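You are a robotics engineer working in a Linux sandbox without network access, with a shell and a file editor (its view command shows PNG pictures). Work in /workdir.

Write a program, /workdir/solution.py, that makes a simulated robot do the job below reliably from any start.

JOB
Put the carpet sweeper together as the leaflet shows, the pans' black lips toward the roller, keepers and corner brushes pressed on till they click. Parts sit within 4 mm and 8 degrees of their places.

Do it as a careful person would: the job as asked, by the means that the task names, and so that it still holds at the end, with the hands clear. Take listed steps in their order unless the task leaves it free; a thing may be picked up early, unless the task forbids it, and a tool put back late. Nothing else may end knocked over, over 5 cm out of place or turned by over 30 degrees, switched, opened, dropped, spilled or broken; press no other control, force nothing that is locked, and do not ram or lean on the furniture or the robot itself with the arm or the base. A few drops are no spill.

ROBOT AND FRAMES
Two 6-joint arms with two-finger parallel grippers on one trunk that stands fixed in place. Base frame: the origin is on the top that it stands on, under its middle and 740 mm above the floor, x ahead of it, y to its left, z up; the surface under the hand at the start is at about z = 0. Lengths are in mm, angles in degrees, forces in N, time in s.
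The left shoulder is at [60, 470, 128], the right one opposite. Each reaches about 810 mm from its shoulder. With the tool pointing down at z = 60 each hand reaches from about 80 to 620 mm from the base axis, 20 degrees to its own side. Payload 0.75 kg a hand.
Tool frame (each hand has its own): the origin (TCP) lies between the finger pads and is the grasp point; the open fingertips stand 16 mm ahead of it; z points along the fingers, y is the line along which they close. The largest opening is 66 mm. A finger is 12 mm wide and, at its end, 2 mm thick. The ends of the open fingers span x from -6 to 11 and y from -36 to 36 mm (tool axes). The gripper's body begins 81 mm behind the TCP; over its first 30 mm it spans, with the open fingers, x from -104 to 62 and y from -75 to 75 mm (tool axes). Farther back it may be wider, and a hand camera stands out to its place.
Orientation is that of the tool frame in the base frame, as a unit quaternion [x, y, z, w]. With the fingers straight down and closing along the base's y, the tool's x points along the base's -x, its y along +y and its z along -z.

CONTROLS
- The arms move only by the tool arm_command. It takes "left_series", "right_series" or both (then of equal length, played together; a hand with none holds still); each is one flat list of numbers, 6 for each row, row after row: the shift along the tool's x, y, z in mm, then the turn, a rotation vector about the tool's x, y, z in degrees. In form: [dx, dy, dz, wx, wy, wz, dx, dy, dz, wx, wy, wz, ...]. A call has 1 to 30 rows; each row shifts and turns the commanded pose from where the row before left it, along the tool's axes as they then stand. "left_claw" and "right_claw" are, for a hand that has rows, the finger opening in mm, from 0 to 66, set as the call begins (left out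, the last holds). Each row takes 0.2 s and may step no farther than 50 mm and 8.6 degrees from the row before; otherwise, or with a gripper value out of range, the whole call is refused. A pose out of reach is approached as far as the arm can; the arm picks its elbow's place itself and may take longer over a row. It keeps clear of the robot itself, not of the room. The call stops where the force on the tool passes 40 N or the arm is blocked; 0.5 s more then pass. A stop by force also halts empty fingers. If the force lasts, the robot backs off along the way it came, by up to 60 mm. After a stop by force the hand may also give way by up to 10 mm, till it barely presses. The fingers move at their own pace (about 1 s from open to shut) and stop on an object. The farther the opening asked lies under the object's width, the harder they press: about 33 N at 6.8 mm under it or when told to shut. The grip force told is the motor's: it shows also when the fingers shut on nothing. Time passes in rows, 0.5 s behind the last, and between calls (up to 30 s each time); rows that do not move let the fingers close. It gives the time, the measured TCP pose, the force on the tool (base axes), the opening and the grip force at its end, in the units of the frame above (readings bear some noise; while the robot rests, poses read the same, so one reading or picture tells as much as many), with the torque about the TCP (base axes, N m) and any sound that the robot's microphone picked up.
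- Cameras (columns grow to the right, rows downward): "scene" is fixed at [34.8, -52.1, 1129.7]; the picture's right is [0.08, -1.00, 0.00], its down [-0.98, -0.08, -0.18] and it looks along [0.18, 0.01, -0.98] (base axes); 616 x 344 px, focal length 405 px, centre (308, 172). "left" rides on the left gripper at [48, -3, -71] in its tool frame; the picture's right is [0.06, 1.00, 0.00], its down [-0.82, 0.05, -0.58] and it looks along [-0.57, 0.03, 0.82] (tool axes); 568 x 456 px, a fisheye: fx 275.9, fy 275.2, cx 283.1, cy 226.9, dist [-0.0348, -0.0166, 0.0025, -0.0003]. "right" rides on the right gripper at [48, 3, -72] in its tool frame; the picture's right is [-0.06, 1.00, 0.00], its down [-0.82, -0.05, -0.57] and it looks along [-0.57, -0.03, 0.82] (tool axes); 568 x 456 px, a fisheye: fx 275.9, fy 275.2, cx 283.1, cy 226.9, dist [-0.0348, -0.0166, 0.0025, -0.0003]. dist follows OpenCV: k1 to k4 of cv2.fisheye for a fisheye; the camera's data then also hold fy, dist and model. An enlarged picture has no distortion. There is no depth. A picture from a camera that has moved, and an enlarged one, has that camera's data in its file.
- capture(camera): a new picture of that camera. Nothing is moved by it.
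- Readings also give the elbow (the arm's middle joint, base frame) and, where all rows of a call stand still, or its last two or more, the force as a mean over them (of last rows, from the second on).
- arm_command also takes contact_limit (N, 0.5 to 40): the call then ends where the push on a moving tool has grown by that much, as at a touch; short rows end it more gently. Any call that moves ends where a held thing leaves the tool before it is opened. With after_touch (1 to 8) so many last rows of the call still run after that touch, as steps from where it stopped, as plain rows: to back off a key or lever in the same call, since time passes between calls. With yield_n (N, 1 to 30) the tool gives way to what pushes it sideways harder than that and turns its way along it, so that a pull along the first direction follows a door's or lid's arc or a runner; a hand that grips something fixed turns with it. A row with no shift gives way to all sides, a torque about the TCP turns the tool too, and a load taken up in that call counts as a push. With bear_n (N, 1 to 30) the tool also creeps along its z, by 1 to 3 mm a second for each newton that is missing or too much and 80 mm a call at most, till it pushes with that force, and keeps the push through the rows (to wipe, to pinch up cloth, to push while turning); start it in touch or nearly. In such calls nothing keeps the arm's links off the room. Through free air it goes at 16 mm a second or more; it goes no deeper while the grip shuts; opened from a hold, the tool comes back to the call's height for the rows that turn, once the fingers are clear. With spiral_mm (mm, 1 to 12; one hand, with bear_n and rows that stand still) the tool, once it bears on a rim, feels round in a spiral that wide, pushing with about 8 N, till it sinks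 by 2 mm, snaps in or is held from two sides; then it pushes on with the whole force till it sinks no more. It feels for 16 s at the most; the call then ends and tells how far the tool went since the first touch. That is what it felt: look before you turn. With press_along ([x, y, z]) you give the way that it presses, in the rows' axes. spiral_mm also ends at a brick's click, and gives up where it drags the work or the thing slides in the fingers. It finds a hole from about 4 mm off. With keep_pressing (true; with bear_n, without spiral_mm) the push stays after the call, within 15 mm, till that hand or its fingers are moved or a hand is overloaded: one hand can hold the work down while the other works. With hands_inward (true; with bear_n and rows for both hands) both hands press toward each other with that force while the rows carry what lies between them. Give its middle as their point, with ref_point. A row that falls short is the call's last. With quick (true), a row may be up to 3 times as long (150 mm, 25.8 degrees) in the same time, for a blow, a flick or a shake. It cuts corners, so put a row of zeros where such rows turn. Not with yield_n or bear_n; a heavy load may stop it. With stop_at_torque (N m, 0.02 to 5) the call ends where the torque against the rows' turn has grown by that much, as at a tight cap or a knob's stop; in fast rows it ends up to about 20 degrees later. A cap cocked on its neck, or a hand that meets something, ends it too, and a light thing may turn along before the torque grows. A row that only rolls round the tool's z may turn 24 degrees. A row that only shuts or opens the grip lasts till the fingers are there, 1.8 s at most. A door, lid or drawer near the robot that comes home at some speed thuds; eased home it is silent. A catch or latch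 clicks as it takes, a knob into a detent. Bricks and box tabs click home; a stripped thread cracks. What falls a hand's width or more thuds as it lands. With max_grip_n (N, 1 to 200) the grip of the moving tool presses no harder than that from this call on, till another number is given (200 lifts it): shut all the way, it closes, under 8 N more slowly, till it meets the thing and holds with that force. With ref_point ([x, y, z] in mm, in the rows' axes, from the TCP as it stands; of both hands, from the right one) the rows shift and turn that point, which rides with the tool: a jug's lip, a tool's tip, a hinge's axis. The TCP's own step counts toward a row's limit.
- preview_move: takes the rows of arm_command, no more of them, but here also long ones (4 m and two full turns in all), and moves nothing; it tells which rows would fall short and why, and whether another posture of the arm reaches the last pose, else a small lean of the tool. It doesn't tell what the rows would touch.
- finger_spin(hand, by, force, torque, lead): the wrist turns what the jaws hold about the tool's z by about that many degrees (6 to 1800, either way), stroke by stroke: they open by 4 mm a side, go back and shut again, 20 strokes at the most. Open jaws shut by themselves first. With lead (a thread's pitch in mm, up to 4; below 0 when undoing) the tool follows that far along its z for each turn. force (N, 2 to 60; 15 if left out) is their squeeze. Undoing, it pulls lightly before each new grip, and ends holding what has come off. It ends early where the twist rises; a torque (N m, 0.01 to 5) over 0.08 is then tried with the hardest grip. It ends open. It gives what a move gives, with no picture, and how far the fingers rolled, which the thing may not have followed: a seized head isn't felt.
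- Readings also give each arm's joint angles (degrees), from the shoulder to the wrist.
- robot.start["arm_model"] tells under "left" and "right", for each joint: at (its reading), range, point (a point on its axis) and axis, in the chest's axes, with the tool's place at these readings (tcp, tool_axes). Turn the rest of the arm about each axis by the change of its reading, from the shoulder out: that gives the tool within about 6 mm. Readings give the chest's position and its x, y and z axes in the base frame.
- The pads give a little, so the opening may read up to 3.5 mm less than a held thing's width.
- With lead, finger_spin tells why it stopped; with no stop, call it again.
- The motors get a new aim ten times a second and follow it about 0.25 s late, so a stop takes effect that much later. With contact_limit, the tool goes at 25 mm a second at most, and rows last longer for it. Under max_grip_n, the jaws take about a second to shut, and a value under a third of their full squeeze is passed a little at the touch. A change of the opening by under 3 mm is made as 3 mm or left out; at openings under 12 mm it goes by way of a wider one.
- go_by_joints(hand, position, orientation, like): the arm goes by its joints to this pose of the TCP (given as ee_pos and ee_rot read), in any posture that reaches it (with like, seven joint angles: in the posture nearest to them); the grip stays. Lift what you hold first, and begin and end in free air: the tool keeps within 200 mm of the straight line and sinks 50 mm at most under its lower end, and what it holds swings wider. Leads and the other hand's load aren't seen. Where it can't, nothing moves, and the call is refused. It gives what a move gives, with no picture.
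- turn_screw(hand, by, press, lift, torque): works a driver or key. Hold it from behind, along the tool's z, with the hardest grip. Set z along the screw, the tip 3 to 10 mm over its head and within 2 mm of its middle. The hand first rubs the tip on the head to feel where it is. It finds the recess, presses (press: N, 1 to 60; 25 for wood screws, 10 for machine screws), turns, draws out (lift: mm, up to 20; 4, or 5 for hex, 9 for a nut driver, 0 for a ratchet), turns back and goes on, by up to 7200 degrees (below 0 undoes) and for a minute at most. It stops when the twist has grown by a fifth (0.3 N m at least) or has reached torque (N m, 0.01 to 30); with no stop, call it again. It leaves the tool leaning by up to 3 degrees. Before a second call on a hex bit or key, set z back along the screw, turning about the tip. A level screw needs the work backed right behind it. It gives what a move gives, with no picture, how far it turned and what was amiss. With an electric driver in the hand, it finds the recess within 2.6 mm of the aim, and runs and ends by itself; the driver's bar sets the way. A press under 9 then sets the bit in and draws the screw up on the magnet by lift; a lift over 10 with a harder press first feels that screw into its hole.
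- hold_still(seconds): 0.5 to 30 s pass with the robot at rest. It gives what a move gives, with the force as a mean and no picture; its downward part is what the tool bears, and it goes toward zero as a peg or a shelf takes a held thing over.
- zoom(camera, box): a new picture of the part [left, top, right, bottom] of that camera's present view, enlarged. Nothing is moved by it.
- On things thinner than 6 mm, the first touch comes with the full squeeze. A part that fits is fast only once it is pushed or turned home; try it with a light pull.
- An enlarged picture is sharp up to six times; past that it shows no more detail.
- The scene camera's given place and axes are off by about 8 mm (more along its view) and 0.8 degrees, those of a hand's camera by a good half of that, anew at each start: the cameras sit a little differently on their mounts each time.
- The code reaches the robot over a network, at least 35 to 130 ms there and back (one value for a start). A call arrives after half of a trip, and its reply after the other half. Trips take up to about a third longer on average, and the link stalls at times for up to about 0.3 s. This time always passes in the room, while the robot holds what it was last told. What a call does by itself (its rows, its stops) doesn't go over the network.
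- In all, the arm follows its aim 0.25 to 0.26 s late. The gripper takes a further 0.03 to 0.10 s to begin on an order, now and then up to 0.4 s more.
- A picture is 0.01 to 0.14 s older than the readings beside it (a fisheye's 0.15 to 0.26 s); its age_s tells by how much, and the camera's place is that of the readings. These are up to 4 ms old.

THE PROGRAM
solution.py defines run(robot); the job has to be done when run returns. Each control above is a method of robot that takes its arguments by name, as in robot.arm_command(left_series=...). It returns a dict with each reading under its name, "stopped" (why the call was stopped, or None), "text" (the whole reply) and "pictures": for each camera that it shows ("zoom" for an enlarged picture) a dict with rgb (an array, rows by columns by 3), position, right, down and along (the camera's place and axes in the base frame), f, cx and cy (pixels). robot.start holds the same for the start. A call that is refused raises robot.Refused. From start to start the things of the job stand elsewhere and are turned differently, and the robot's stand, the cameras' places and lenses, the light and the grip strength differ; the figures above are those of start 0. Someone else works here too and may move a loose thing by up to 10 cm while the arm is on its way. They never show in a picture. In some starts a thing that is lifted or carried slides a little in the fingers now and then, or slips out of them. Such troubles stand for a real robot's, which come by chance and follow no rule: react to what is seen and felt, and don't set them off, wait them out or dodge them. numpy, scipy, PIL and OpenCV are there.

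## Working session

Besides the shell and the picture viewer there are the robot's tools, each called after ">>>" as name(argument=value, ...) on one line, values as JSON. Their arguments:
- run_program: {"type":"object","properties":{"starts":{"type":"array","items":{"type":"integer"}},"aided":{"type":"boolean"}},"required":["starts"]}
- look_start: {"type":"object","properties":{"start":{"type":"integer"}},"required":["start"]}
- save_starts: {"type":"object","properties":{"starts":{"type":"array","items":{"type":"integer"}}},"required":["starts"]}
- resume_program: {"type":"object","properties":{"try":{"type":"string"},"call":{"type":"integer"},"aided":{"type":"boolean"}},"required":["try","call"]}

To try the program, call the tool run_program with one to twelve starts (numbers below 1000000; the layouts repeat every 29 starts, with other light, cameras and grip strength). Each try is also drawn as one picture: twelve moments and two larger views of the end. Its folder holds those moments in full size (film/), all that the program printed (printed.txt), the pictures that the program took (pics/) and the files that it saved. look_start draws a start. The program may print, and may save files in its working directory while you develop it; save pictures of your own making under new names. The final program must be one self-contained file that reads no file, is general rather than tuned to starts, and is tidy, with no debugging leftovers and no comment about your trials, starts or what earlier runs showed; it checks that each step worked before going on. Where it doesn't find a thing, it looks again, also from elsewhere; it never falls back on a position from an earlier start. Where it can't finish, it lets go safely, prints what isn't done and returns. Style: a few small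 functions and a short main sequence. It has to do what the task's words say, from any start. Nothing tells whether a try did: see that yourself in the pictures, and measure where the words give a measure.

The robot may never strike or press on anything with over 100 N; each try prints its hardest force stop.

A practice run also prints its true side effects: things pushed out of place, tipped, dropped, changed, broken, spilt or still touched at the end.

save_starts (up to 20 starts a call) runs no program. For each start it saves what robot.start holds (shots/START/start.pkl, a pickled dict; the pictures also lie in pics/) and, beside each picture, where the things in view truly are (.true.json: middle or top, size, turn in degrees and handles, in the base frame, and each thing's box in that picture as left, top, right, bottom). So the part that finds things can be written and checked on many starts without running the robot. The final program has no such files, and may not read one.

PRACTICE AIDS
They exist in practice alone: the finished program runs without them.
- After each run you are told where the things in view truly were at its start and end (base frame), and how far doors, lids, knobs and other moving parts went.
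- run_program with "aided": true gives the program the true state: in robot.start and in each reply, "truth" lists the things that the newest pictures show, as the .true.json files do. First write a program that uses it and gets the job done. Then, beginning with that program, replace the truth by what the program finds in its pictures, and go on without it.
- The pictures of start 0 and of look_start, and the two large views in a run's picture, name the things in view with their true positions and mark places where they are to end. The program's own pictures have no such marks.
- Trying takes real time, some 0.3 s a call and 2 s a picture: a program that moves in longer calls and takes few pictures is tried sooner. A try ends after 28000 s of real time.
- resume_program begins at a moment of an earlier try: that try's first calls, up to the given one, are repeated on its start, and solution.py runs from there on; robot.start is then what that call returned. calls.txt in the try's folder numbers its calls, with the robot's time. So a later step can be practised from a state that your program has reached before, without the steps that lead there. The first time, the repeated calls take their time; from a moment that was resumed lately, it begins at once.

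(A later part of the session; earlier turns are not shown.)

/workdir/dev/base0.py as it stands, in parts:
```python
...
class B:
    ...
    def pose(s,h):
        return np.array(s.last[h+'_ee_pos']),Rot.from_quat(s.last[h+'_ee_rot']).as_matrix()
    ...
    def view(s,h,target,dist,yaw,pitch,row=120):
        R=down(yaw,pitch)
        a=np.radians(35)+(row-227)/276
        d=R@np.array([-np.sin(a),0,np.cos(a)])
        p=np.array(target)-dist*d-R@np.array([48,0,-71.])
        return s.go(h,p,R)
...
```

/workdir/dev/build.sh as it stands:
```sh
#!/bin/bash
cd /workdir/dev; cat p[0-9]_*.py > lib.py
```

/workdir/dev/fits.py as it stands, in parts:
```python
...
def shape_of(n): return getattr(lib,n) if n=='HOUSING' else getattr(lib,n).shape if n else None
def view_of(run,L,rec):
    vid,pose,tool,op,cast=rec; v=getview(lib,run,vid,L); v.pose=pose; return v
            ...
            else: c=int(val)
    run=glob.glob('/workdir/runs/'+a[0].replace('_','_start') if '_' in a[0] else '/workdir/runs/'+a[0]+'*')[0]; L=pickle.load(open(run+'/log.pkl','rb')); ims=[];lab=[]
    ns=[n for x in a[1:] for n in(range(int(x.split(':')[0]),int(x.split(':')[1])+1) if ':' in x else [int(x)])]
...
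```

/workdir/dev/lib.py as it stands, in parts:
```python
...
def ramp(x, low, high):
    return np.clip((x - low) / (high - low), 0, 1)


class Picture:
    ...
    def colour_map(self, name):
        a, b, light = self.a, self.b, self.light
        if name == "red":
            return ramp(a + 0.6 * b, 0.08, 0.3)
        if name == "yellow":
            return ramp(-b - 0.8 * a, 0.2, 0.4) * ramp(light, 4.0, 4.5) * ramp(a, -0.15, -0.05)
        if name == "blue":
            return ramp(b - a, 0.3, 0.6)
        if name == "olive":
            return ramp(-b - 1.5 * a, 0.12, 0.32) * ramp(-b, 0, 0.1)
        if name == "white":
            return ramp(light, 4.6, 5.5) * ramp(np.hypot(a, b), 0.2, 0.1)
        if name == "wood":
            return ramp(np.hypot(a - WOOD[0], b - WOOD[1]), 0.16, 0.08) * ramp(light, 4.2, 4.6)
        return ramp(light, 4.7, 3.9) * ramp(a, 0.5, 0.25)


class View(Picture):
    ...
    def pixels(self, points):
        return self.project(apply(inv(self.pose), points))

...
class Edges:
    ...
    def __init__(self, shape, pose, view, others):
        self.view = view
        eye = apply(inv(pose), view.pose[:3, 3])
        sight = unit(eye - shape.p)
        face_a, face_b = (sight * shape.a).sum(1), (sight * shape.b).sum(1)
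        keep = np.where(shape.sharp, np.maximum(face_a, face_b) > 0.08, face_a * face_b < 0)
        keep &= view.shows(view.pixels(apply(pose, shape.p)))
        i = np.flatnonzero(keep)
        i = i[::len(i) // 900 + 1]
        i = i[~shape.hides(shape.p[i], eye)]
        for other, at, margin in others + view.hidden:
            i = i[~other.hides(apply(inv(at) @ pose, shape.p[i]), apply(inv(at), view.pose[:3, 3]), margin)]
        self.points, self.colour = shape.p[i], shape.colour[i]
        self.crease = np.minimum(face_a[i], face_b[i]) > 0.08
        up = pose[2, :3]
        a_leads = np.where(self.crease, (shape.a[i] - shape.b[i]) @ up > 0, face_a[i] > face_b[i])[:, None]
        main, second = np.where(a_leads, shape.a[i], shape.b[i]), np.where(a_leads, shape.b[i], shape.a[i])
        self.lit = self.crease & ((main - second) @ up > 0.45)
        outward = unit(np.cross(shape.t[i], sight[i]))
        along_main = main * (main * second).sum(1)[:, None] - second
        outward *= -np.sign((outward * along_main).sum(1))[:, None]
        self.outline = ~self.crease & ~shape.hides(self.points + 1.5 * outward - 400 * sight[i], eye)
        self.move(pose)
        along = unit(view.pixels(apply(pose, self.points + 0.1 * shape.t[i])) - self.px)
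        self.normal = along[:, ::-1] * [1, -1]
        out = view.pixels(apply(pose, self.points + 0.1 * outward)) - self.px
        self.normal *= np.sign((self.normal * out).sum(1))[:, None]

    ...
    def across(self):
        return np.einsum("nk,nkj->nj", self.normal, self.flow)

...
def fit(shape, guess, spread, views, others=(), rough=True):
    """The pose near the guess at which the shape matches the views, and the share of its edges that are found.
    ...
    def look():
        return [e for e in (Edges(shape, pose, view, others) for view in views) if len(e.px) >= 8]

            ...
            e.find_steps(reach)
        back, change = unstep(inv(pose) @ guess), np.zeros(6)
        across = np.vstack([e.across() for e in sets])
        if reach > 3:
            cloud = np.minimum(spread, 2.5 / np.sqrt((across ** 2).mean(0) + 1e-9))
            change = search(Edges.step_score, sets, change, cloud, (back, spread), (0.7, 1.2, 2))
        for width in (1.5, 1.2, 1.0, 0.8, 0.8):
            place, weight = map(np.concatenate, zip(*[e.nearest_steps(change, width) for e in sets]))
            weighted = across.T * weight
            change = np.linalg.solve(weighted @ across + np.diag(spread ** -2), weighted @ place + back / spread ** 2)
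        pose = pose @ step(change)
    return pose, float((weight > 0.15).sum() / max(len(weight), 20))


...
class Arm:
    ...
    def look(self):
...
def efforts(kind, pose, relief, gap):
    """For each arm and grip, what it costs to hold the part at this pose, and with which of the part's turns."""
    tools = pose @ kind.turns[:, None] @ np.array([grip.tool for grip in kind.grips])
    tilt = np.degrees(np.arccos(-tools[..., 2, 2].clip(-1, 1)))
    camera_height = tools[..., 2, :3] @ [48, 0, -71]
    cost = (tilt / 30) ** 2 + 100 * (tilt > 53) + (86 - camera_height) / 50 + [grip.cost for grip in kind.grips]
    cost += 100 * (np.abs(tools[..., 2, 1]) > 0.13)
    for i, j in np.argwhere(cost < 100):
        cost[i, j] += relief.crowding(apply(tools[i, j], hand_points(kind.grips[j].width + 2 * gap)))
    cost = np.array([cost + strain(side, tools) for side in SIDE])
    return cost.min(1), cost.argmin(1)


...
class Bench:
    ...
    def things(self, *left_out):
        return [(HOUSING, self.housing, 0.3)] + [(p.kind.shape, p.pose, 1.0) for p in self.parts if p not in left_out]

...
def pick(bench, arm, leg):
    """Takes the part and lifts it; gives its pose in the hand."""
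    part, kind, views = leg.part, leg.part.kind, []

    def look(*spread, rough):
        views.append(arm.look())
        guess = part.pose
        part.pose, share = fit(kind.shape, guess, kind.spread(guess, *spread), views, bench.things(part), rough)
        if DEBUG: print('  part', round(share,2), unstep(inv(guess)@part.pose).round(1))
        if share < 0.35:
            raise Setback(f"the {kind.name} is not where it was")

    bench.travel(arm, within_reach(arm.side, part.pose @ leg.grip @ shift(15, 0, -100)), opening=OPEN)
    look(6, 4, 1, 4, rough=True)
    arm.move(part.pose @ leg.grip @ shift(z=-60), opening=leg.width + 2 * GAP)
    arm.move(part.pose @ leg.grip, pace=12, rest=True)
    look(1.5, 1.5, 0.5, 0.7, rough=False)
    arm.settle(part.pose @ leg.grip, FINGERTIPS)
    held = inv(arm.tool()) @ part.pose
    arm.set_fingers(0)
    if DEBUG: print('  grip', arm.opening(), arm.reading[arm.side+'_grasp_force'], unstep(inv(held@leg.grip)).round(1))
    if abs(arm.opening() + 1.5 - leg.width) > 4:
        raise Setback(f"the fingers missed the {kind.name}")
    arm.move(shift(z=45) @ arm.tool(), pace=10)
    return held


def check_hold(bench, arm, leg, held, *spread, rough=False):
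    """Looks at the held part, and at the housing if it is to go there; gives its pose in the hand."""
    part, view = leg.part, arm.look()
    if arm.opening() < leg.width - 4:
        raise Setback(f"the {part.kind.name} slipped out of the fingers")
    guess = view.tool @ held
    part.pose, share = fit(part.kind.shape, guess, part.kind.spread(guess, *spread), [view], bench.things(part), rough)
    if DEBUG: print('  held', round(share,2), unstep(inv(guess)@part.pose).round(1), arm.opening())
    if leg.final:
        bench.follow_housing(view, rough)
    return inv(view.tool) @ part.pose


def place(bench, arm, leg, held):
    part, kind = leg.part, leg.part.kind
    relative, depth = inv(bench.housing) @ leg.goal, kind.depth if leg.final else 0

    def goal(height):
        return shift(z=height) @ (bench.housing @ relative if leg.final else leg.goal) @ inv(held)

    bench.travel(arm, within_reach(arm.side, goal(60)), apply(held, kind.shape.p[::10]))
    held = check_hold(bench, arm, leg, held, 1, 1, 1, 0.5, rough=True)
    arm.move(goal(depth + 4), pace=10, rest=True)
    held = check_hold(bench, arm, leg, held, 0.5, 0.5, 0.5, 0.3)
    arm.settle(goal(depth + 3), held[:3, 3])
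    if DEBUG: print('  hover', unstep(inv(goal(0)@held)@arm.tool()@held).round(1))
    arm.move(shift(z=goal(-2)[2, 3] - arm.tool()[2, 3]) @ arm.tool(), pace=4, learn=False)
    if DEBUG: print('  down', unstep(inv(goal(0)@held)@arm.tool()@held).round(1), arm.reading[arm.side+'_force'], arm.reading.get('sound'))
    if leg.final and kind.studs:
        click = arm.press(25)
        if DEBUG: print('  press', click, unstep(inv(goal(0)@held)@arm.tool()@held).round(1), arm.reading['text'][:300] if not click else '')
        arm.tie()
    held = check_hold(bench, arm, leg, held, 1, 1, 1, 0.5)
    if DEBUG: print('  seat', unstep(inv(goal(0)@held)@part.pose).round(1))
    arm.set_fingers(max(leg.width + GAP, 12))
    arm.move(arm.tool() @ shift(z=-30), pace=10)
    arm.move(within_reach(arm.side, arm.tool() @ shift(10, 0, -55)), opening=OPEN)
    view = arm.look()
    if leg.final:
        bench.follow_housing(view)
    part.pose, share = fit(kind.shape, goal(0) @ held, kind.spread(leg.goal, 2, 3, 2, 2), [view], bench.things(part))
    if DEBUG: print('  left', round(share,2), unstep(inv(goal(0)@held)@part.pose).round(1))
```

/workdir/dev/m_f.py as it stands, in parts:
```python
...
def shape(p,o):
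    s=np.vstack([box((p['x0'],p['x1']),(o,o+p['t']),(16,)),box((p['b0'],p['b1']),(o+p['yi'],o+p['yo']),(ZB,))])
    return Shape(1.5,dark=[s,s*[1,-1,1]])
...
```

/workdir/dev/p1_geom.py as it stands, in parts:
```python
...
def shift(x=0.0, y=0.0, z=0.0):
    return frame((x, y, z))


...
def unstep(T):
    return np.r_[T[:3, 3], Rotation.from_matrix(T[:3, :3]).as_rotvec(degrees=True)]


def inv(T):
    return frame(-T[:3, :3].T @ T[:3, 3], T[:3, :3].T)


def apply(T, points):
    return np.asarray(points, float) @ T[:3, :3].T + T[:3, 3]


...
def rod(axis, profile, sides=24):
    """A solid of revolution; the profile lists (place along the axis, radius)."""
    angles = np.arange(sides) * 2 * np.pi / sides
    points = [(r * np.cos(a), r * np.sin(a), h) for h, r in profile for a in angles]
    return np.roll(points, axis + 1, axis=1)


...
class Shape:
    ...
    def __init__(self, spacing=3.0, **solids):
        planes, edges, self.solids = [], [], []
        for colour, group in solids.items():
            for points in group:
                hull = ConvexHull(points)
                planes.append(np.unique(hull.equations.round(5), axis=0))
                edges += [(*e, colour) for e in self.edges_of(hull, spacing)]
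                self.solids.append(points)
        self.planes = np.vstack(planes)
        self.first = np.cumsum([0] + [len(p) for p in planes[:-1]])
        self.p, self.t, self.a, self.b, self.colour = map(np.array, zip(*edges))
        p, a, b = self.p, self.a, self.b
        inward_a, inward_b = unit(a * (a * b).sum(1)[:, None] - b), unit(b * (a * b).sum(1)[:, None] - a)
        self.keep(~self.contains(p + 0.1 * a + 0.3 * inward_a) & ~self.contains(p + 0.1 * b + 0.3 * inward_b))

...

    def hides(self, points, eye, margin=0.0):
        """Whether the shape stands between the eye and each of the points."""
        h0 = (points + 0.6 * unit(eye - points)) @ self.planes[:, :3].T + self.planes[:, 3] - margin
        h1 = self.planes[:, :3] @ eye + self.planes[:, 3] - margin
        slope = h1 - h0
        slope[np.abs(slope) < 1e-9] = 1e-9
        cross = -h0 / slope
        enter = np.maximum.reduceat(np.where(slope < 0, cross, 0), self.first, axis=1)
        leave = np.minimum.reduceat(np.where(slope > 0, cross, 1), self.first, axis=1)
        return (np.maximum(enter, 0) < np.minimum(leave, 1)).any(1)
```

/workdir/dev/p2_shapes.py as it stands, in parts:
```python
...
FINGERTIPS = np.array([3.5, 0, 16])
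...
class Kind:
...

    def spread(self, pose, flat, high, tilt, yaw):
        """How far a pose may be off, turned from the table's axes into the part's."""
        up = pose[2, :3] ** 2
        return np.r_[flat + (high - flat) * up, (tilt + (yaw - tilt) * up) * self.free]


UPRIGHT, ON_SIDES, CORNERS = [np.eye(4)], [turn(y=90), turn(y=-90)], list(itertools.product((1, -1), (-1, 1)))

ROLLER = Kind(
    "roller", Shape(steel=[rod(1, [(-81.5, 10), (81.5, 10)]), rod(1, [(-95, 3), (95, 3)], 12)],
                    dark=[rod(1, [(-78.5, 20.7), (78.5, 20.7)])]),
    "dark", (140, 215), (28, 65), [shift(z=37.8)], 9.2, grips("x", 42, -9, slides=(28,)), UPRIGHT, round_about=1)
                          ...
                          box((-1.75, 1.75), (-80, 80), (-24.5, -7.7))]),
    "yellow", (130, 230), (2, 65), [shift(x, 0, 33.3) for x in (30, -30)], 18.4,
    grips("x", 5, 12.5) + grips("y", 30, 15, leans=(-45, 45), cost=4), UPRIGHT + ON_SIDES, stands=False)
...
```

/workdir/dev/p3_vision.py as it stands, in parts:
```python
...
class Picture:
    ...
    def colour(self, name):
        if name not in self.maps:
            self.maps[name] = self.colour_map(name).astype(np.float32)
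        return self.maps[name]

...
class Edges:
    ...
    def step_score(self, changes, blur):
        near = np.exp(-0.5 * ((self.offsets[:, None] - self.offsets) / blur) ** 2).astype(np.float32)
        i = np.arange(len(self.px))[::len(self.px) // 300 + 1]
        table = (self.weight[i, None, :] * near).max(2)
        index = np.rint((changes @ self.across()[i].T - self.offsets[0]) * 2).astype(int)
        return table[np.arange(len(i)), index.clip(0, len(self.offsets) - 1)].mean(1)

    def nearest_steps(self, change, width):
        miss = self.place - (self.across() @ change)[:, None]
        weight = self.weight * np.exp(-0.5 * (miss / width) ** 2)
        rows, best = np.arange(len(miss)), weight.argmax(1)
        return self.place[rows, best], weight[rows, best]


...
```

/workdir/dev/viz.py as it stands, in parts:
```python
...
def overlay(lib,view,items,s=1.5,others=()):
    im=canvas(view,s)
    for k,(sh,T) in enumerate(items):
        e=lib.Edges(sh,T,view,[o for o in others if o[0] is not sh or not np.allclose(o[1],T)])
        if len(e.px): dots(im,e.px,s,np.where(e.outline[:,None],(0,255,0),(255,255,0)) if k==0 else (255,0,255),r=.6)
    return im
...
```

View /workdir/out/a.png

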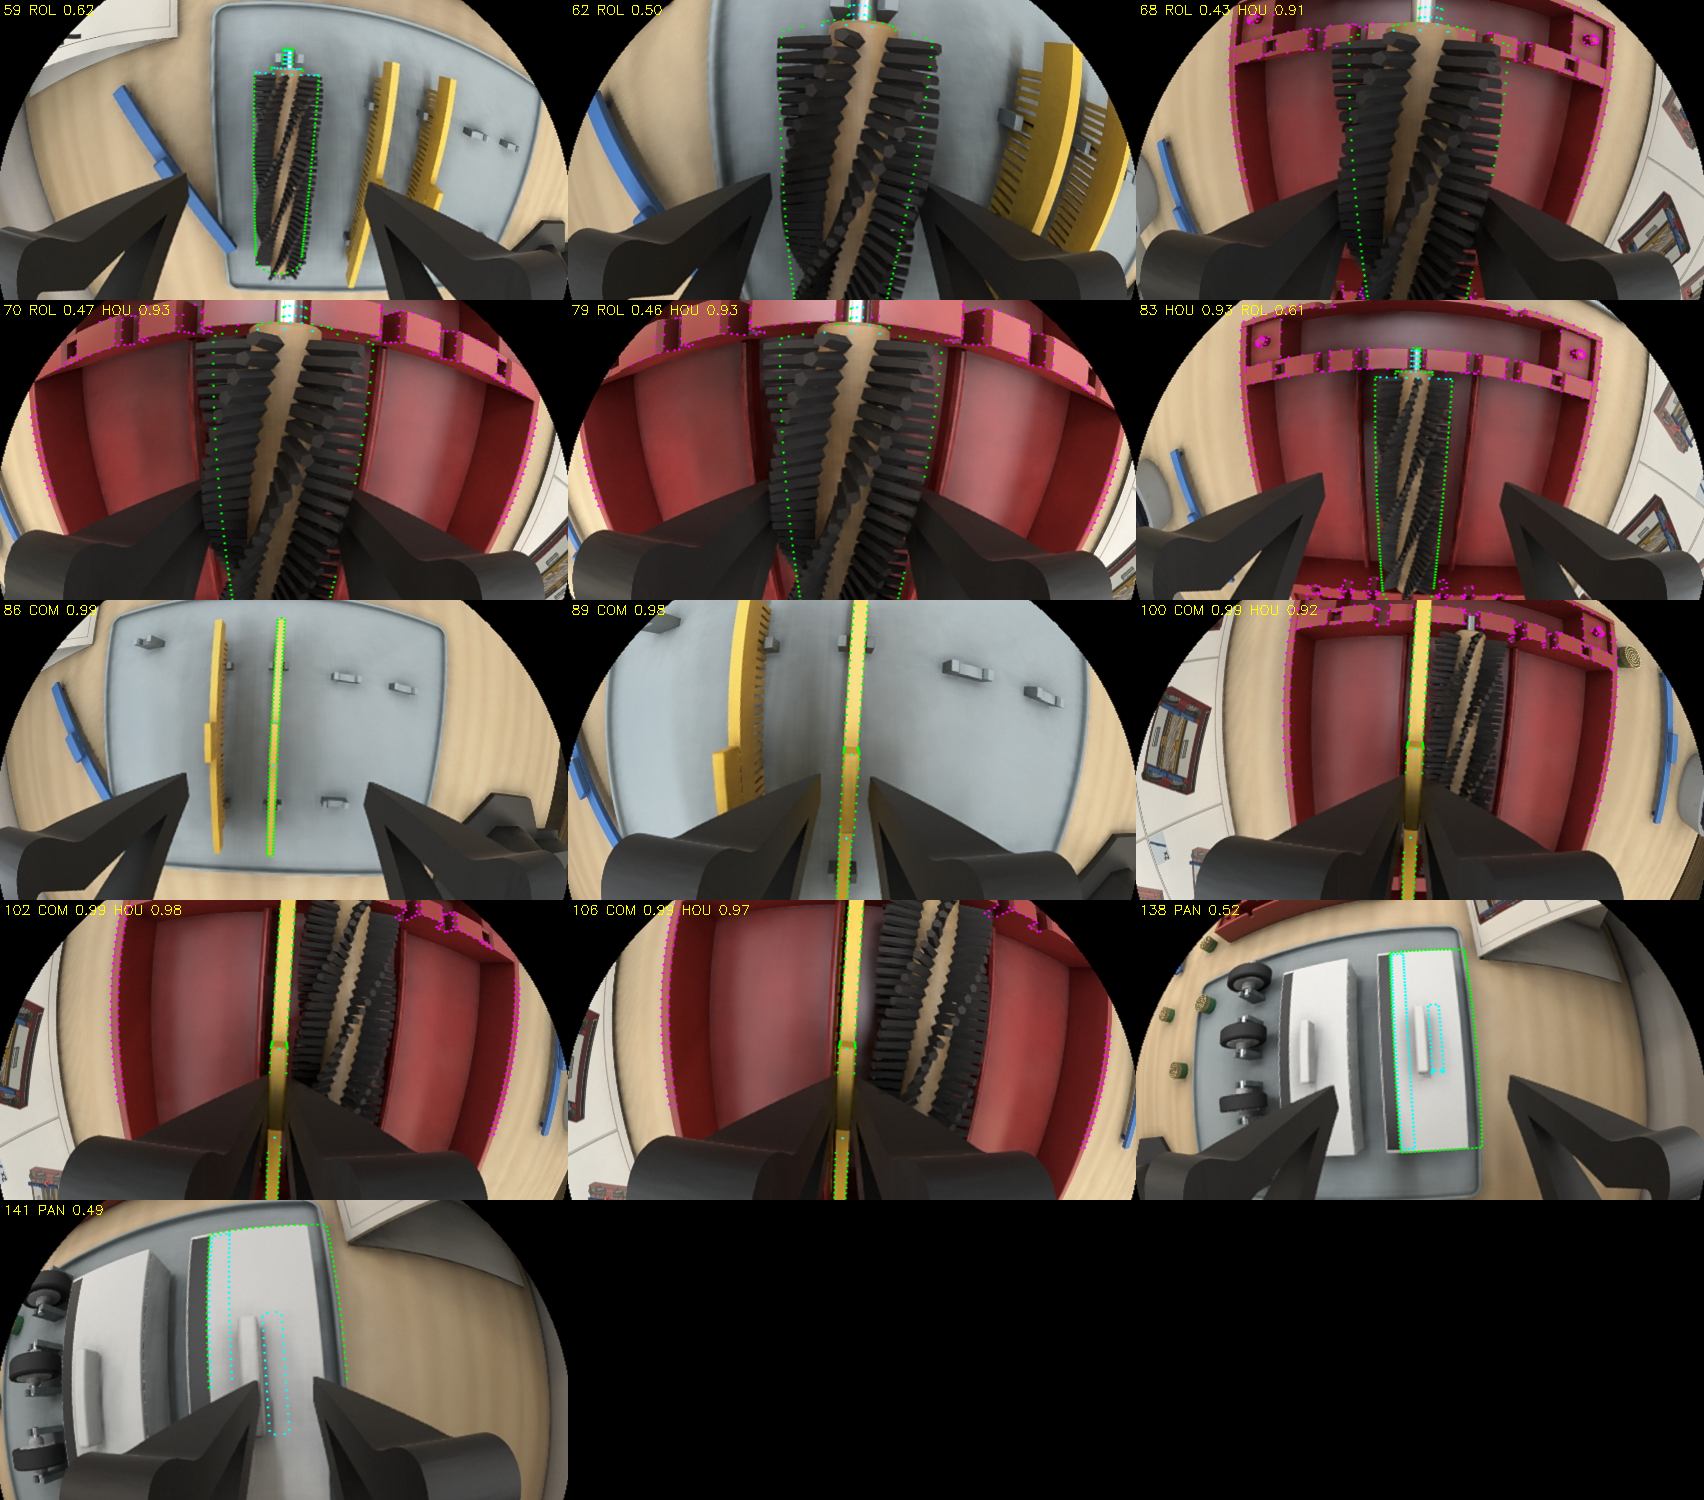

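```bash
cd /workdir; python3 - <<'E'
import re
def sub(f,a,b,n=1):
    s=open(f).read(); assert a in s,(f,a); open(f,'w').write(s.replace(a,b) if n==0 else s.replace(a,b,n))
sub('dev/p1_geom.py','''planes, edges, self.solids = [], [], []''','''planes, edges, self.solids = [], [], []
        self.paints = np.array([colour for colour, group in solids.items() for _ in group])''')
sub('dev/p1_geom.py','''    def hides(self, points, eye, margin=0.0):
        """Whether the shape stands between the eye and each of the points."""''','''    def hides(self, points, eye, margin=0.0, colours=None):
        """Whether the shape (or what it has of each point's colour) stands between the eye and the points."""''')
sub('dev/p1_geom.py','''        return (np.maximum(enter, 0) < np.minimum(leave, 1)).any(1)''','''        crossed = np.maximum(enter, 0) < np.minimum(leave, 1)
        return (crossed if colours is None else crossed & (colours[:, None] == self.paints)).any(1)''')
sub('dev/p3_vision.py','self.outline = ~self.crease & ~shape.hides(self.points + 1.5 * outward - 400 * sight[i], eye)','self.outline = ~shape.hides(self.points + 1.5 * outward - 400 * sight[i], eye, colours=self.colour)\n        self.trust = np.where(self.colour == "bristles", 0.1, 1) * min(1, 100 / max(len(i), 1))')
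sub('dev/p3_vision.py','return ramp(light, 4.7, 3.9) * ramp(a, 0.5, 0.25)','return ramp(light, 5.0, 3.9) * ramp(a, 0.5, 0.25)')
sub('dev/p3_vision.py','weighted = across.T * weight\n','weighted = across.T * weight * np.concatenate([e.trust for e in sets])\n')
sub('dev/p2_shapes.py','dark=[rod(1, [(-78.5, 20.7), (78.5, 20.7)])]','bristles=[rod(1, [(-78.5, 20.7), (78.5, 20.7)])]')
sub('dev/p2_shapes.py','''shift(x, 0, 33.3) for x in (30, -30)], 18.4''','''shift(x, 0, 35.2) for x in (30, -30)], 16.5''')
s=open('dev/p2_shapes.py').read(); a=s.index('    def spread('); b=s.index('UPRIGHT, ON')
s=s[:a]+'''    def spread(self, pose, moves, turns):
        """How far a pose may be off, put from the axes in which the pose is given into the part's own."""
        share = pose[:3, :3] ** 2
        return np.r_[moves @ share, turns @ share * self.free]


'''+s[b:]; open('dev/p2_shapes.py','w').write(s)
for f in ('dev/p7_find.py','dev/p9_job.py','dev/aid.py'):
    s=open(f).read(); s=re.sub(r'spread\(([\w.]+), ?([\d.]+), ?([\d.]+), ?([\d.]+), ?([\d.]+)\)',r'spread(\1, (\2, \2, \3), (\4, \4, \5))',s); open(f,'w').write(s)
f='dev/p9_job.py'
sub(f,'look(6, 4, 1, 4, rough=True)','look((5, 5, 3), (0.7, 0.7, 3), rough=True)')
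sub(f,'look(1.5, 1.5, 0.5, 0.7, rough=False)','look((1.5, 1.5, 1.5), (0.4, 0.4, 0.7), rough=False)')
sub(f,'def check_hold(bench, arm, leg, held, *spread, rough=False):','def check_hold(bench, arm, leg, held, rough=False):')
sub(f,'''    guess = view.tool @ held
    part.pose, share = fit(part.kind.shape, guess, part.kind.spread(guess, *spread), [view], bench.things(part), rough)''','''    guess = view.tool @ shift(y=-apply(held @ leg.grip, FINGERTIPS)[1]) @ held
    spread = part.kind.spread(held, (1, 0.3, 1), (0.7, 1, 0.4))
    part.pose, share = fit(part.kind.shape, guess, spread, [view], bench.things(part), rough=False)''')
sub(f,'held, 1, 1, 1, 0.5, rough=True)','held, rough=True)'); sub(f,'held, 0.5, 0.5, 0.5, 0.3)','held)'); sub(f,'held, 1, 1, 1, 0.5)','held)')
sub('dev/p8_plan.py','cost = (tilt / 30) ** 2 +','cost = (tilt / 25) ** 2 +')
E
cat > dev/refit.py <<'E'
# refit.py RUN n... : repeats logged part fits with the present code
import lib,sys,glob
from lib import *
from viz import *
from fits import shape_of,view_of
run=glob.glob('/workdir/runs/'+sys.argv[1].replace('_','_start')+'*')[0]; L=pickle.load(open(run+'/log.pkl','rb'))
for n in map(int,sys.argv[2:]):
    for f in [f for f in L['fits'] if f['n']==n and f['shape']!='HOUSING']:
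        V=[view_of(run,L,r) for r in f['views']]
        for k in range(2):
            T,q=fit(shape_of(f['shape']),f['guess'],f['spread'],V,rough=max(f['spread'][:3])>1.6); print(n,f['shape'],round(q,2),unstep(inv(f['guess'])@T).round(1),'was',round(f['share'],2),unstep(inv(f['guess'])@f['pose']).round(1))
E
cd dev; ./build.sh; export OMP_NUM_THREADS=1 OPENBLAS_NUM_THREADS=1; python3 refit.py 017 59 68 83 138
```

```text
59 ROLLER 0.66 [-2.8  0.5  1.  -0.1 -0.   0.5] was 0.62 [ 0.2  0.5 -4.7 -1.5 -0.   0.5]
59 ROLLER 0.65 [-2.8  0.5  0.9 -0.1 -0.   0.5] was 0.62 [ 0.2  0.5 -4.7 -1.5 -0.   0.5]
68 ROLLER 0.34 [ 0.5  0.9 -0.2  0.2 -0.   0.2] was 0.43 [-3.4 -1.1  1.4 -0.9 -0.   1.1]
68 ROLLER 0.35 [ 0.5  0.9 -0.2  0.2 -0.   0.2] was 0.43 [-3.4 -1.1  1.4 -0.9 -0.   1.1]
83 ROLLER 0.58 [ 0.3 -1.  -0.5  1.1  0.   0.8] was 0.61 [ 0.6 -1.1  4.4  1.  -0.   0.6]
83 ROLLER 0.56 [ 0.5 -0.9  0.3  0.7  0.   0.8] was 0.61 [ 0.6 -1.1  4.4  1.  -0.   0.6]
138 PAN 0.95 [ 0.5  0.1 -1.3  0.1  0.4  0.2] was 0.52 [11.3  0.1 -1.6  0.1 -0.2  0.2]
138 PAN 0.95 [ 0.5  0.1 -1.3  0.1  0.4  0.2] was 0.52 [11.3  0.1 -1.6  0.1 -0.2  0.2]
```

```bash
cd /workdir; python3 - <<'E'
s=open('dev/refit.py').read()
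s=s.replace("for n in map","ims=[]\nfor n in map")+"        c=V[-1].pixels([T[:3,3]])[0].astype(int); im=overlay(lib,V[-1],[(shape_of(f['shape']),T)],2.5); x=int(np.clip(c[0]*2.5-200,0,1000)); ims.append(im[:720,x:x+400])\nmont(ims,4,'/workdir/out/a.png')\n"
open('dev/refit.py','w').write(s)
E
cd dev; export OMP_NUM_THREADS=1 OPENBLAS_NUM_THREADS=1; python3 refit.py 017 59 62 68 83 >/dev/null
```

```text
(no output)
```

View /workdir/out/a.png

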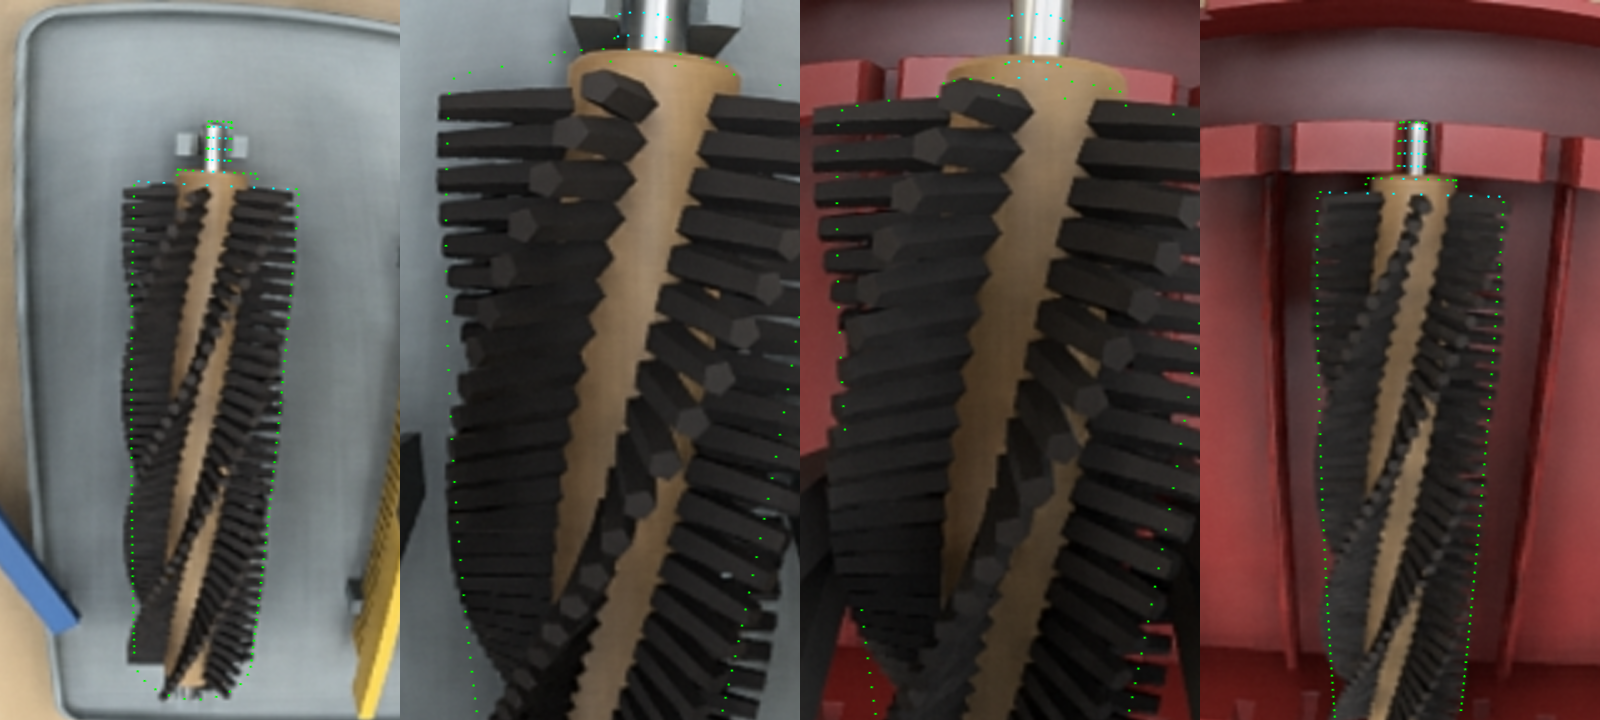

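```bash
cd /workdir; cat > dev/ed.py <<'E'
def sub(f,a,b,n=1):
    f='/workdir/dev/'+f; s=open(f).read(); assert a in s,(f,a); open(f,'w').write(s.replace(a,b) if n==0 else s.replace(a,b,n))
def between(f,a,b,new):
    f='/workdir/dev/'+f; s=open(f).read(); i=s.index(a); j=s.index(b,i) if b else len(s); open(f,'w').write(s[:i]+new+s[j:])
E
cd dev; python3 - <<'E'
from ed import *
f='p3_vision.py'
sub(f,'''self.trust = np.where(self.colour == "bristles", 0.1, 1) * min(1, 100 / max(len(i), 1))''','''self.fuzz = np.where(self.colour == "bristles", 4, 1)
        self.trust = min(1, 100 / max(len(i), 1)) / self.fuzz ** 2''')
sub(f,'''        return ramp(light, 5.0, 3.9)''','''        if name == "bristles":
            return cv2.morphologyEx(self.colour("dark"), cv2.MORPH_CLOSE, np.ones((7, 7)))
        return ramp(light, 5.0, 3.9)''')
sub(f,'table = (self.weight[i, None, :] * near).max(2)','table = (self.weight[i, None, :] * near).max(2) / self.fuzz[i, None] ** 2')
sub(f,'miss = self.place - (self.across() @ change)[:, None]','miss = (self.place - (self.across() @ change)[:, None]) / self.fuzz[:, None]')
sub('p2_shapes.py','rod(1, [(-81.5, 10), (81.5, 10)])','rod(1, [(-82, 9.5), (82, 9.5)])')
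sub('p2_shapes.py','[(-78.5, 20.7), (78.5, 20.7)]','[(-77.5, 20.7), (77.5, 20.7)]')
E
./build.sh; export OMP_NUM_THREADS=1 OPENBLAS_NUM_THREADS=1; python3 refit.py 017 59 62 68 83
```

```text
59 ROLLER 0.88 [-1.6  1.1  0.3  0.1  0.   1.6] was 0.62 [ 0.2  0.5 -4.7 -1.5 -0.   0.5]
59 ROLLER 0.88 [-1.6  1.1  0.4  0.1  0.   1.6] was 0.62 [ 0.2  0.5 -4.7 -1.5 -0.   0.5]
62 ROLLER 0.77 [-0.5  0.1  0.9 -0.1  0.   0.3] was 0.5 [ 0.1 -0.3  0.4 -0.4 -0.  -0.1]
62 ROLLER 0.77 [-0.5  0.1  0.9 -0.1  0.   0.3] was 0.5 [ 0.1 -0.3  0.4 -0.4 -0.  -0.1]
68 ROLLER 0.71 [ 0.6 -1.2 -0.2 -0.3  0.   0.2] was 0.43 [-3.4 -1.1  1.4 -0.9 -0.   1.1]
68 ROLLER 0.71 [ 0.6 -1.2 -0.2 -0.3  0.   0.2] was 0.43 [-3.4 -1.1  1.4 -0.9 -0.   1.1]
83 ROLLER 0.89 [ 0.3 -1.7  0.7  0.5  0.   0.7] was 0.61 [ 0.6 -1.1  4.4  1.  -0.   0.6]
83 ROLLER 0.88 [ 0.3 -1.7  0.9  0.5  0.   0.7] was 0.61 [ 0.6 -1.1  4.4  1.  -0.   0.6]
```

>>> run_program(starts=[1,0], aided=true)

```text
start 1: the program ran to its end; ended at 405 s after 242 calls; force stops 0; side effects: cs shell is still touched; picture: runs/018_start1/film.png
truly, at the start (base frame, mm): carpet sweeper housing middle [341.0, 15.0, 24.0], turned -89.0 degrees; brush roller middle [460.0, 321.0, 29.0], turned -93.0 degrees; sweeper comb middle [395.0, 324.0, 31.0], turned -93.0 degrees; dust pan middle [475.0, -310.0, 30.0], turned -90.0 degrees; sweeper wheel middle [309.0, -214.0, 31.0], turned -90.0 degrees; sweeper wheel middle [309.0, -278.0, 31.0], turned -90.0 degrees; sweeper comb middle [350.0, 326.0, 31.0], turned -93.0 degrees; dust pan middle [388.0, -310.0, 30.0], turned -90.0 degrees; sweeper wheel middle [309.0, -342.0, 31.0], turned -90.0 degrees; sweeper wheel middle [309.0, -406.0, 31.0], turned -90.0 degrees; axle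 keeper middle [549.0, 315.0, 14.0], turned -152.0 degrees; corner brush middle [192.0, -102.0, 12.0], turned 31.0 degrees; corner brush middle [172.0, -286.0, 12.0], turned 175.0 degrees; axle keeper middle [109.0, -34.0, 12.0], turned 8.0 degrees; corner brush middle [118.0, -192.0, 12.0], turned -124.0 degrees; corner brush middle [225.0, -214.0, 16.0], turned -71.0 degrees
truly, at the end (base frame, mm): carpet sweeper housing middle [313.0, 16.0, 55.0], turned -87.0 degrees; brush roller middle [309.0, 18.0, 69.0], turned 93.0 degrees; sweeper comb middle [281.0, 16.0, 59.0], turned -87.0 degrees; dust pan middle [382.0, 19.0, 79.0], turned -87.0 degrees; sweeper wheel middle [309.0, -214.0, 31.0], turned -90.0 degrees; sweeper wheel middle [309.0, -278.0, 31.0], turned -90.0 degrees; sweeper comb middle [340.0, 18.0, 73.0], turned 93.0 degrees; dust pan middle [237.0, 14.0, 54.0], turned 91.0 degrees; sweeper wheel middle [309.0, -342.0, 31.0], turned -90.0 degrees; sweeper wheel middle [309.0, -406.0, 31.0], turned -90.0 degrees; axle keeper middle [549.0, 315.0, 14.0], turned -152.0 degrees; corner brush middle [400.0, -55.0, 102.0], turned -140.0 degrees; corner brush middle [172.0, -286.0, 12.0], turned 175.0 degrees; axle keeper middle [109.0, -34.0, 12.0], turned 8.0 degrees; corner brush middle [392.0, 129.0, 107.0], turned -17.0 degrees; corner brush middle [225.0, -214.0, 16.0], turned -71.0 degrees
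.69 [-0.4 -0.2 -1.4 -0.2 -0.1 -0. ]
  grip 19.6 33.2 [-0.4 -0.1  0.3 -0.9  0.1  0. ]
  held 0.88 [-0.4 -0.3  0.8  0.1 -0.9 -0. ] 19.6
  housing 0.95 [-0.2  0.9 -0.4 -0.1  0.1 -0. ]
  held 0.84 [-0.1 -0.2  0.5  0.4 -0.5 -0. ] 19.6
  housing 0.77 [ 0.4  0.2  0.5  0.  -0.1 -0.1]
  hover [ 0.   0.3 13.1  0.3 -0.2  0.2]
  down [-0.5 -0.4 -1.4 -0.2  0.3  0.7] [1.8, 1.2, 2.3] None
  press False [-2.  -1.  -4.9 -0.8  1.2  0.4] time: 334.8
left_ee_pos: [301.2, 468.9, 238.1]
left_ee_rot: [-0.024, 1.0, -0.012, 0.004]
left_force: [0.1, 0.0, 0.4]
left_mean force: [-0.11, -0.12, -0.02]
left_torque: [0.0, -0.03, -0.03]
left_opening: 65.9
left_grasp_force: 0.0
left_joint angles: [-0.8, -22.6, 0.0, 110.7, 1.3, 91.5, 1.9]
left_elbo
  held 0.78 [ 0.7  0.1  0.9  0.1 -0.4 -0. ] 19.3
  housing 0.71 [0.4 0.3 0.2 0.1 0.  0.1]
  seat [ 0.6  0.2 -4.  -0.7  0.8  0.4]
  housing 0.91 [-7.7 -5.7  0.1 -0.2  0.1 -3.2]
  left 0.31 [-2.6  0.9  0.2 -0.  -0.1 -0. ]
corner brush 1 213
 plan left 8 cost 3.3 1.4 0.0 to [429. 117.  49.   0.   0.  -2.]
  part 0.86 [-2.   0.1 -6.4 -0.5  0.1  0. ]
  part 0.82 [ 0.3 -0.1 -2.2 -0.2  0.1  0. ]
  grip 19.6 33.2 [-0.4 -0.1 -0.2  0.   0.2 -0. ]
  held 0.9 [-0.2 -0.3 -1.6  0.2 -0.2 -0. ] 19.6
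  housing 0.64 [ 1.2 -0.4  0.9 -0.2 -0.2 -0.3]
  held 0.9 [-0.2 -0.  -0.5  0.  -0.1 -0. ] 19.6
  housing 0.73 [-0.7  0.8 -0.7  0.  -0.   0.1]
  hover [-0.5  0.1 13.9  0.4  0.3 -0. ]
  down [-0.1  0.7 -0.8  0.4  0.4 -0.3] [-0.2, 0.2, 2.7] None
  press False [ -3.3  -2.7 -10.1  -1.3   1.7  -0.4] time: 395.5
left_ee_pos: [420.8, 118.6, 52.0]
left_ee_rot: [0.962, 0.011, 0.27, 0.029]
left_force: [-10.5, 8.4, 26.7]
left_mean force: [-6.69, 4.84, 18.58]
left_torque: [0.46, -0.08, 0.23]
left_opening: 19.7
left_grasp_force: 32.8
left_joint angles: [53.0, 23.1, 0.0, 98.8, -35.7, 41.5, -102.0]
left_
  held 0.9 [-0.2 -0.1  0.1  0.  -0.1 -0. ] 19.6
  housing 0.96 [-0.3 -0.3 -0.2 -0.   0.  -0.1]
  seat [-1.  -2.  -9.8 -1.5  1.3 -0.4]
  housing 0.25 [-13.8  -0.5  -0.1   0.    0.    2.6]
Traceback (most recent call last):
  File "solution.py", line 14, in run
    arm=bench.use(leg.side); held=pick(bench,arm,leg); place(bench,arm,leg,held)
                                                       ~~~~~^^^^^^^^^^^^^^^^^^^^
  File "/workdir/dev/lib.py", line 1115, in place
    bench.follow_housing(view)
    ~~~~~~~~~~~~~~~~~~~~^^^^^^
  File "/workdir/dev/lib.py", line 1010, in follow_housing
    raise Setback("the housing is not where it was")
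lib.Setback: the housing is not where it was

start 0: the program ran to its end; ended at 445 s after 275 calls; force stops 1, the hardest at 41 N; side effects: cs right is still touched; picture: runs/018_start0/film.png
truly, at the start (base frame, mm): carpet sweeper housing middle [347.0, -9.0, 24.0], turned -91.0 degrees; brush roller middle [467.0, 300.0, 29.0], turned -90.0 degrees; sweeper comb middle [403.0, 300.0, 31.0], turned -90.0 degrees; dust pan middle [475.0, -310.0, 30.0], turned -90.0 degrees; sweeper wheel middle [309.0, -214.0, 31.0], turned -90.0 degrees; sweeper wheel middle [309.0, -278.0, 31.0], turned -90.0 degrees; sweeper comb middle [358.0, 300.0, 31.0], turned -90.0 degrees; dust pan middle [388.0, -310.0, 30.0], turned -90.0 degrees; sweeper wheel middle [309.0, -342.0, 31.0], turned -90.0 degrees; sweeper wheel middle [309.0, -406.0, 31.0], turned -90.0 degrees; axle keeper middle [107.0, 170.0, 12.0], turned 7.0 degrees; corner brush middle [119.0, -230.0, 12.0], turned -152.0 degrees; corner brush middle [218.0, -426.0, 16.0], turned -1.0 degrees; axle keeper middle [232.0, 344.0, 15.0], turned 82.0 degrees; corner brush middle [461.0, -194.0, 16.0], turned 106.0 degrees; corner brush middle [86.0, -348.0, 12.0], turned 110.0 degrees
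truly, at the end (base frame, mm): carpet sweeper housing middle [347.0, -9.0, 24.0], turned -91.0 degrees; brush roller middle [347.0, -10.0, 38.0], turned 89.0 degrees; sweeper comb middle [317.0, -9.0, 35.0], turned 88.0 degrees; dust pan middle [275.0, -7.0, 31.0], turned 88.0 degrees; sweeper wheel middle [309.0, -214.0, 31.0], turned -90.0 degrees; sweeper wheel middle [309.0, -278.0, 31.0], turned -90.0 degrees; sweeper comb middle [377.0, -11.0, 35.0], turned 88.0 degrees; dust pan middle [421.0, -12.0, 31.0], turned -91.0 degrees; sweeper wheel middle [309.0, -342.0, 31.0], turned -90.0 degrees; sweeper wheel middle [309.0, -406.0, 31.0], turned -90.0 degrees; axle keeper middle [107.0, 170.0, 12.0], turned 7.0 degrees; corner brush middle [439.0, -113.0, 53.0], turned 40.0 degrees; corner brush middle [219.0, -426.0, 16.0], turned -1.0 degrees; axle keeper middle [231.0, 344.0, 15.0], turned 82.0 degrees; corner brush middle [443.0, 90.0, 53.0], turned 65.0 degrees; corner brush middle [86.0, -348.0, 12.0], turned 110.0 degrees
  0.1 -0. ] 19.7
  hover [-0.   0.3  3.   0.8  0.2 -0.2]
  down [-0.4  0.3 -2.2  0.8  0.2 -0.2] [0.6, 0.4, 1.4] None
  held 0.84 [-0.2  0.  -0.   0.5  0.3 -0. ] 19.7
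  seat [-0.6 -0.1 -2.4  1.3  0.5 -0.2]
  left 0.82 [ 0.  -0.7 -6.1  0.6  2.   0. ]
corner brush 1 238
 plan left 6 cost 0.3 0.3 0.0 to [443. 109.  49.  -0.  -0.  -0.]
  part 0.83 [-2.1  2.2 -1.4  0.  -0.1 -0. ]
  part 0.68 [-0.8  0.1 -2.2  0.   0.2 -0. ]
  grip 19.9 33.5 [-0.1  0.1 -0.7  0.1 -0.2 -0.1]
  held 0.78 [ 0.7 -0.3 -1.3  0.3  0.7  0. ] 19.9
  housing 0.93 [-1.7 -0.9  0.4  0.1  0.1 -0.2]
  held 0.7 [-0.1  0.1 -0.5  0.1  0.4  0. ] 19.9
  housing 0.91 [-0.4  0.4  0.5  0.1  0.1 -0. ]
  hover [-0.2 -0.2 13.1  0.3  1.  -0.1]
  down [ 0.4  0.3 -0.2  0.5  0.9 -0.3] [0.7, -0.8, 0.6] None
  press False [ 6.3 -0.5 -6.7  0.3 -1.4 -0.1] time: 420.8
left_ee_pos: [440.9, 98.0, 59.3]
left_ee_rot: [0.787, -0.606, 0.103, 0.056]
left_force: [-7.2, 7.2, 26.8]
left_mean force: [-3.95, 4.11, 18.84]
left_torque: [0.14, 0.1, 0.08]
left_opening: 19.7
left_grasp_force: 33.2
left_joint angles: [42.3, 31.2, 0.0, 78.2, 6.3, 58.3, 144.3]
left_elbow
  held 0.51 [ 0.6  0.1 -0.3 -0.1 -0.1  0. ] 19.7
  housing 0.89 [ 0.4  0.  -0.6 -0.1  0.  -0. ]
  seat [ 5.5 -2.4 -5.9  0.1 -1.7 -0.1]
  housing 0.93 [-0.1 -0.  -0.1  0.1 -0.1 -0.1]
  left 0.59 [ 1.2 -0.4  0.1 -0.1  0.2  0. ]
corner brush 2 264
 plan right 6 cost 0.3 0.3 0.0 to [ 255. -113.   49.   -0.   -0.   -0.]
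  part 0.9 [-0.3  0.3 -4.4  0.1 -0.  -0. ]
  part 0.6 [ 2.   0.4 -1.2  0.2  0.1 -0. ]
Traceback (most recent call last):
  File "solution.py", line 14, in run
    arm=bench.use(leg.side); held=pick(bench,arm,leg); place(bench,arm,leg,held)
                                  ~~~~^^^^^^^^^^^^^^^
  File "/workdir/dev/lib.py", line 1065, in pick
    arm.settle(part.pose @ leg.grip, FINGERTIPS)
    ~~~~~~~~~~^^^^^^^^^^^^^^^^^^^^^^^^^^^^^^^^^^
  File "/workdir/dev/lib.py", line 709, in settle
    self.follow([q], rest=True)
    ~~~~~~~~~~~^^^^^^^^^^^^^^^^
  File "/workdir/dev/lib.py", line 669, in follow
    self.send(poses + poses[-1:] * (1 + rest) + [self.aim(path[-1], 0 * ways[-1])] * rest, **options)
    ~~~~~~~~~^^^^^^^^^^^^^^^^^^^^^^^^^^^^^^^^^^^^^^^^^^^^^^^^^^^^^^^^^^^^^^^^^^^^^^^^^^^^^^^^^^^^^^^^
  File "/workdir/dev/lib.py", line 662, in send
    raise Setback(self.reading["stopped"])
lib.Setback: stopped in row 3 (right hand): the force on the tool passed its limit at 41 N (the readings are from after the stop); the commanded pose is now the measured one
```

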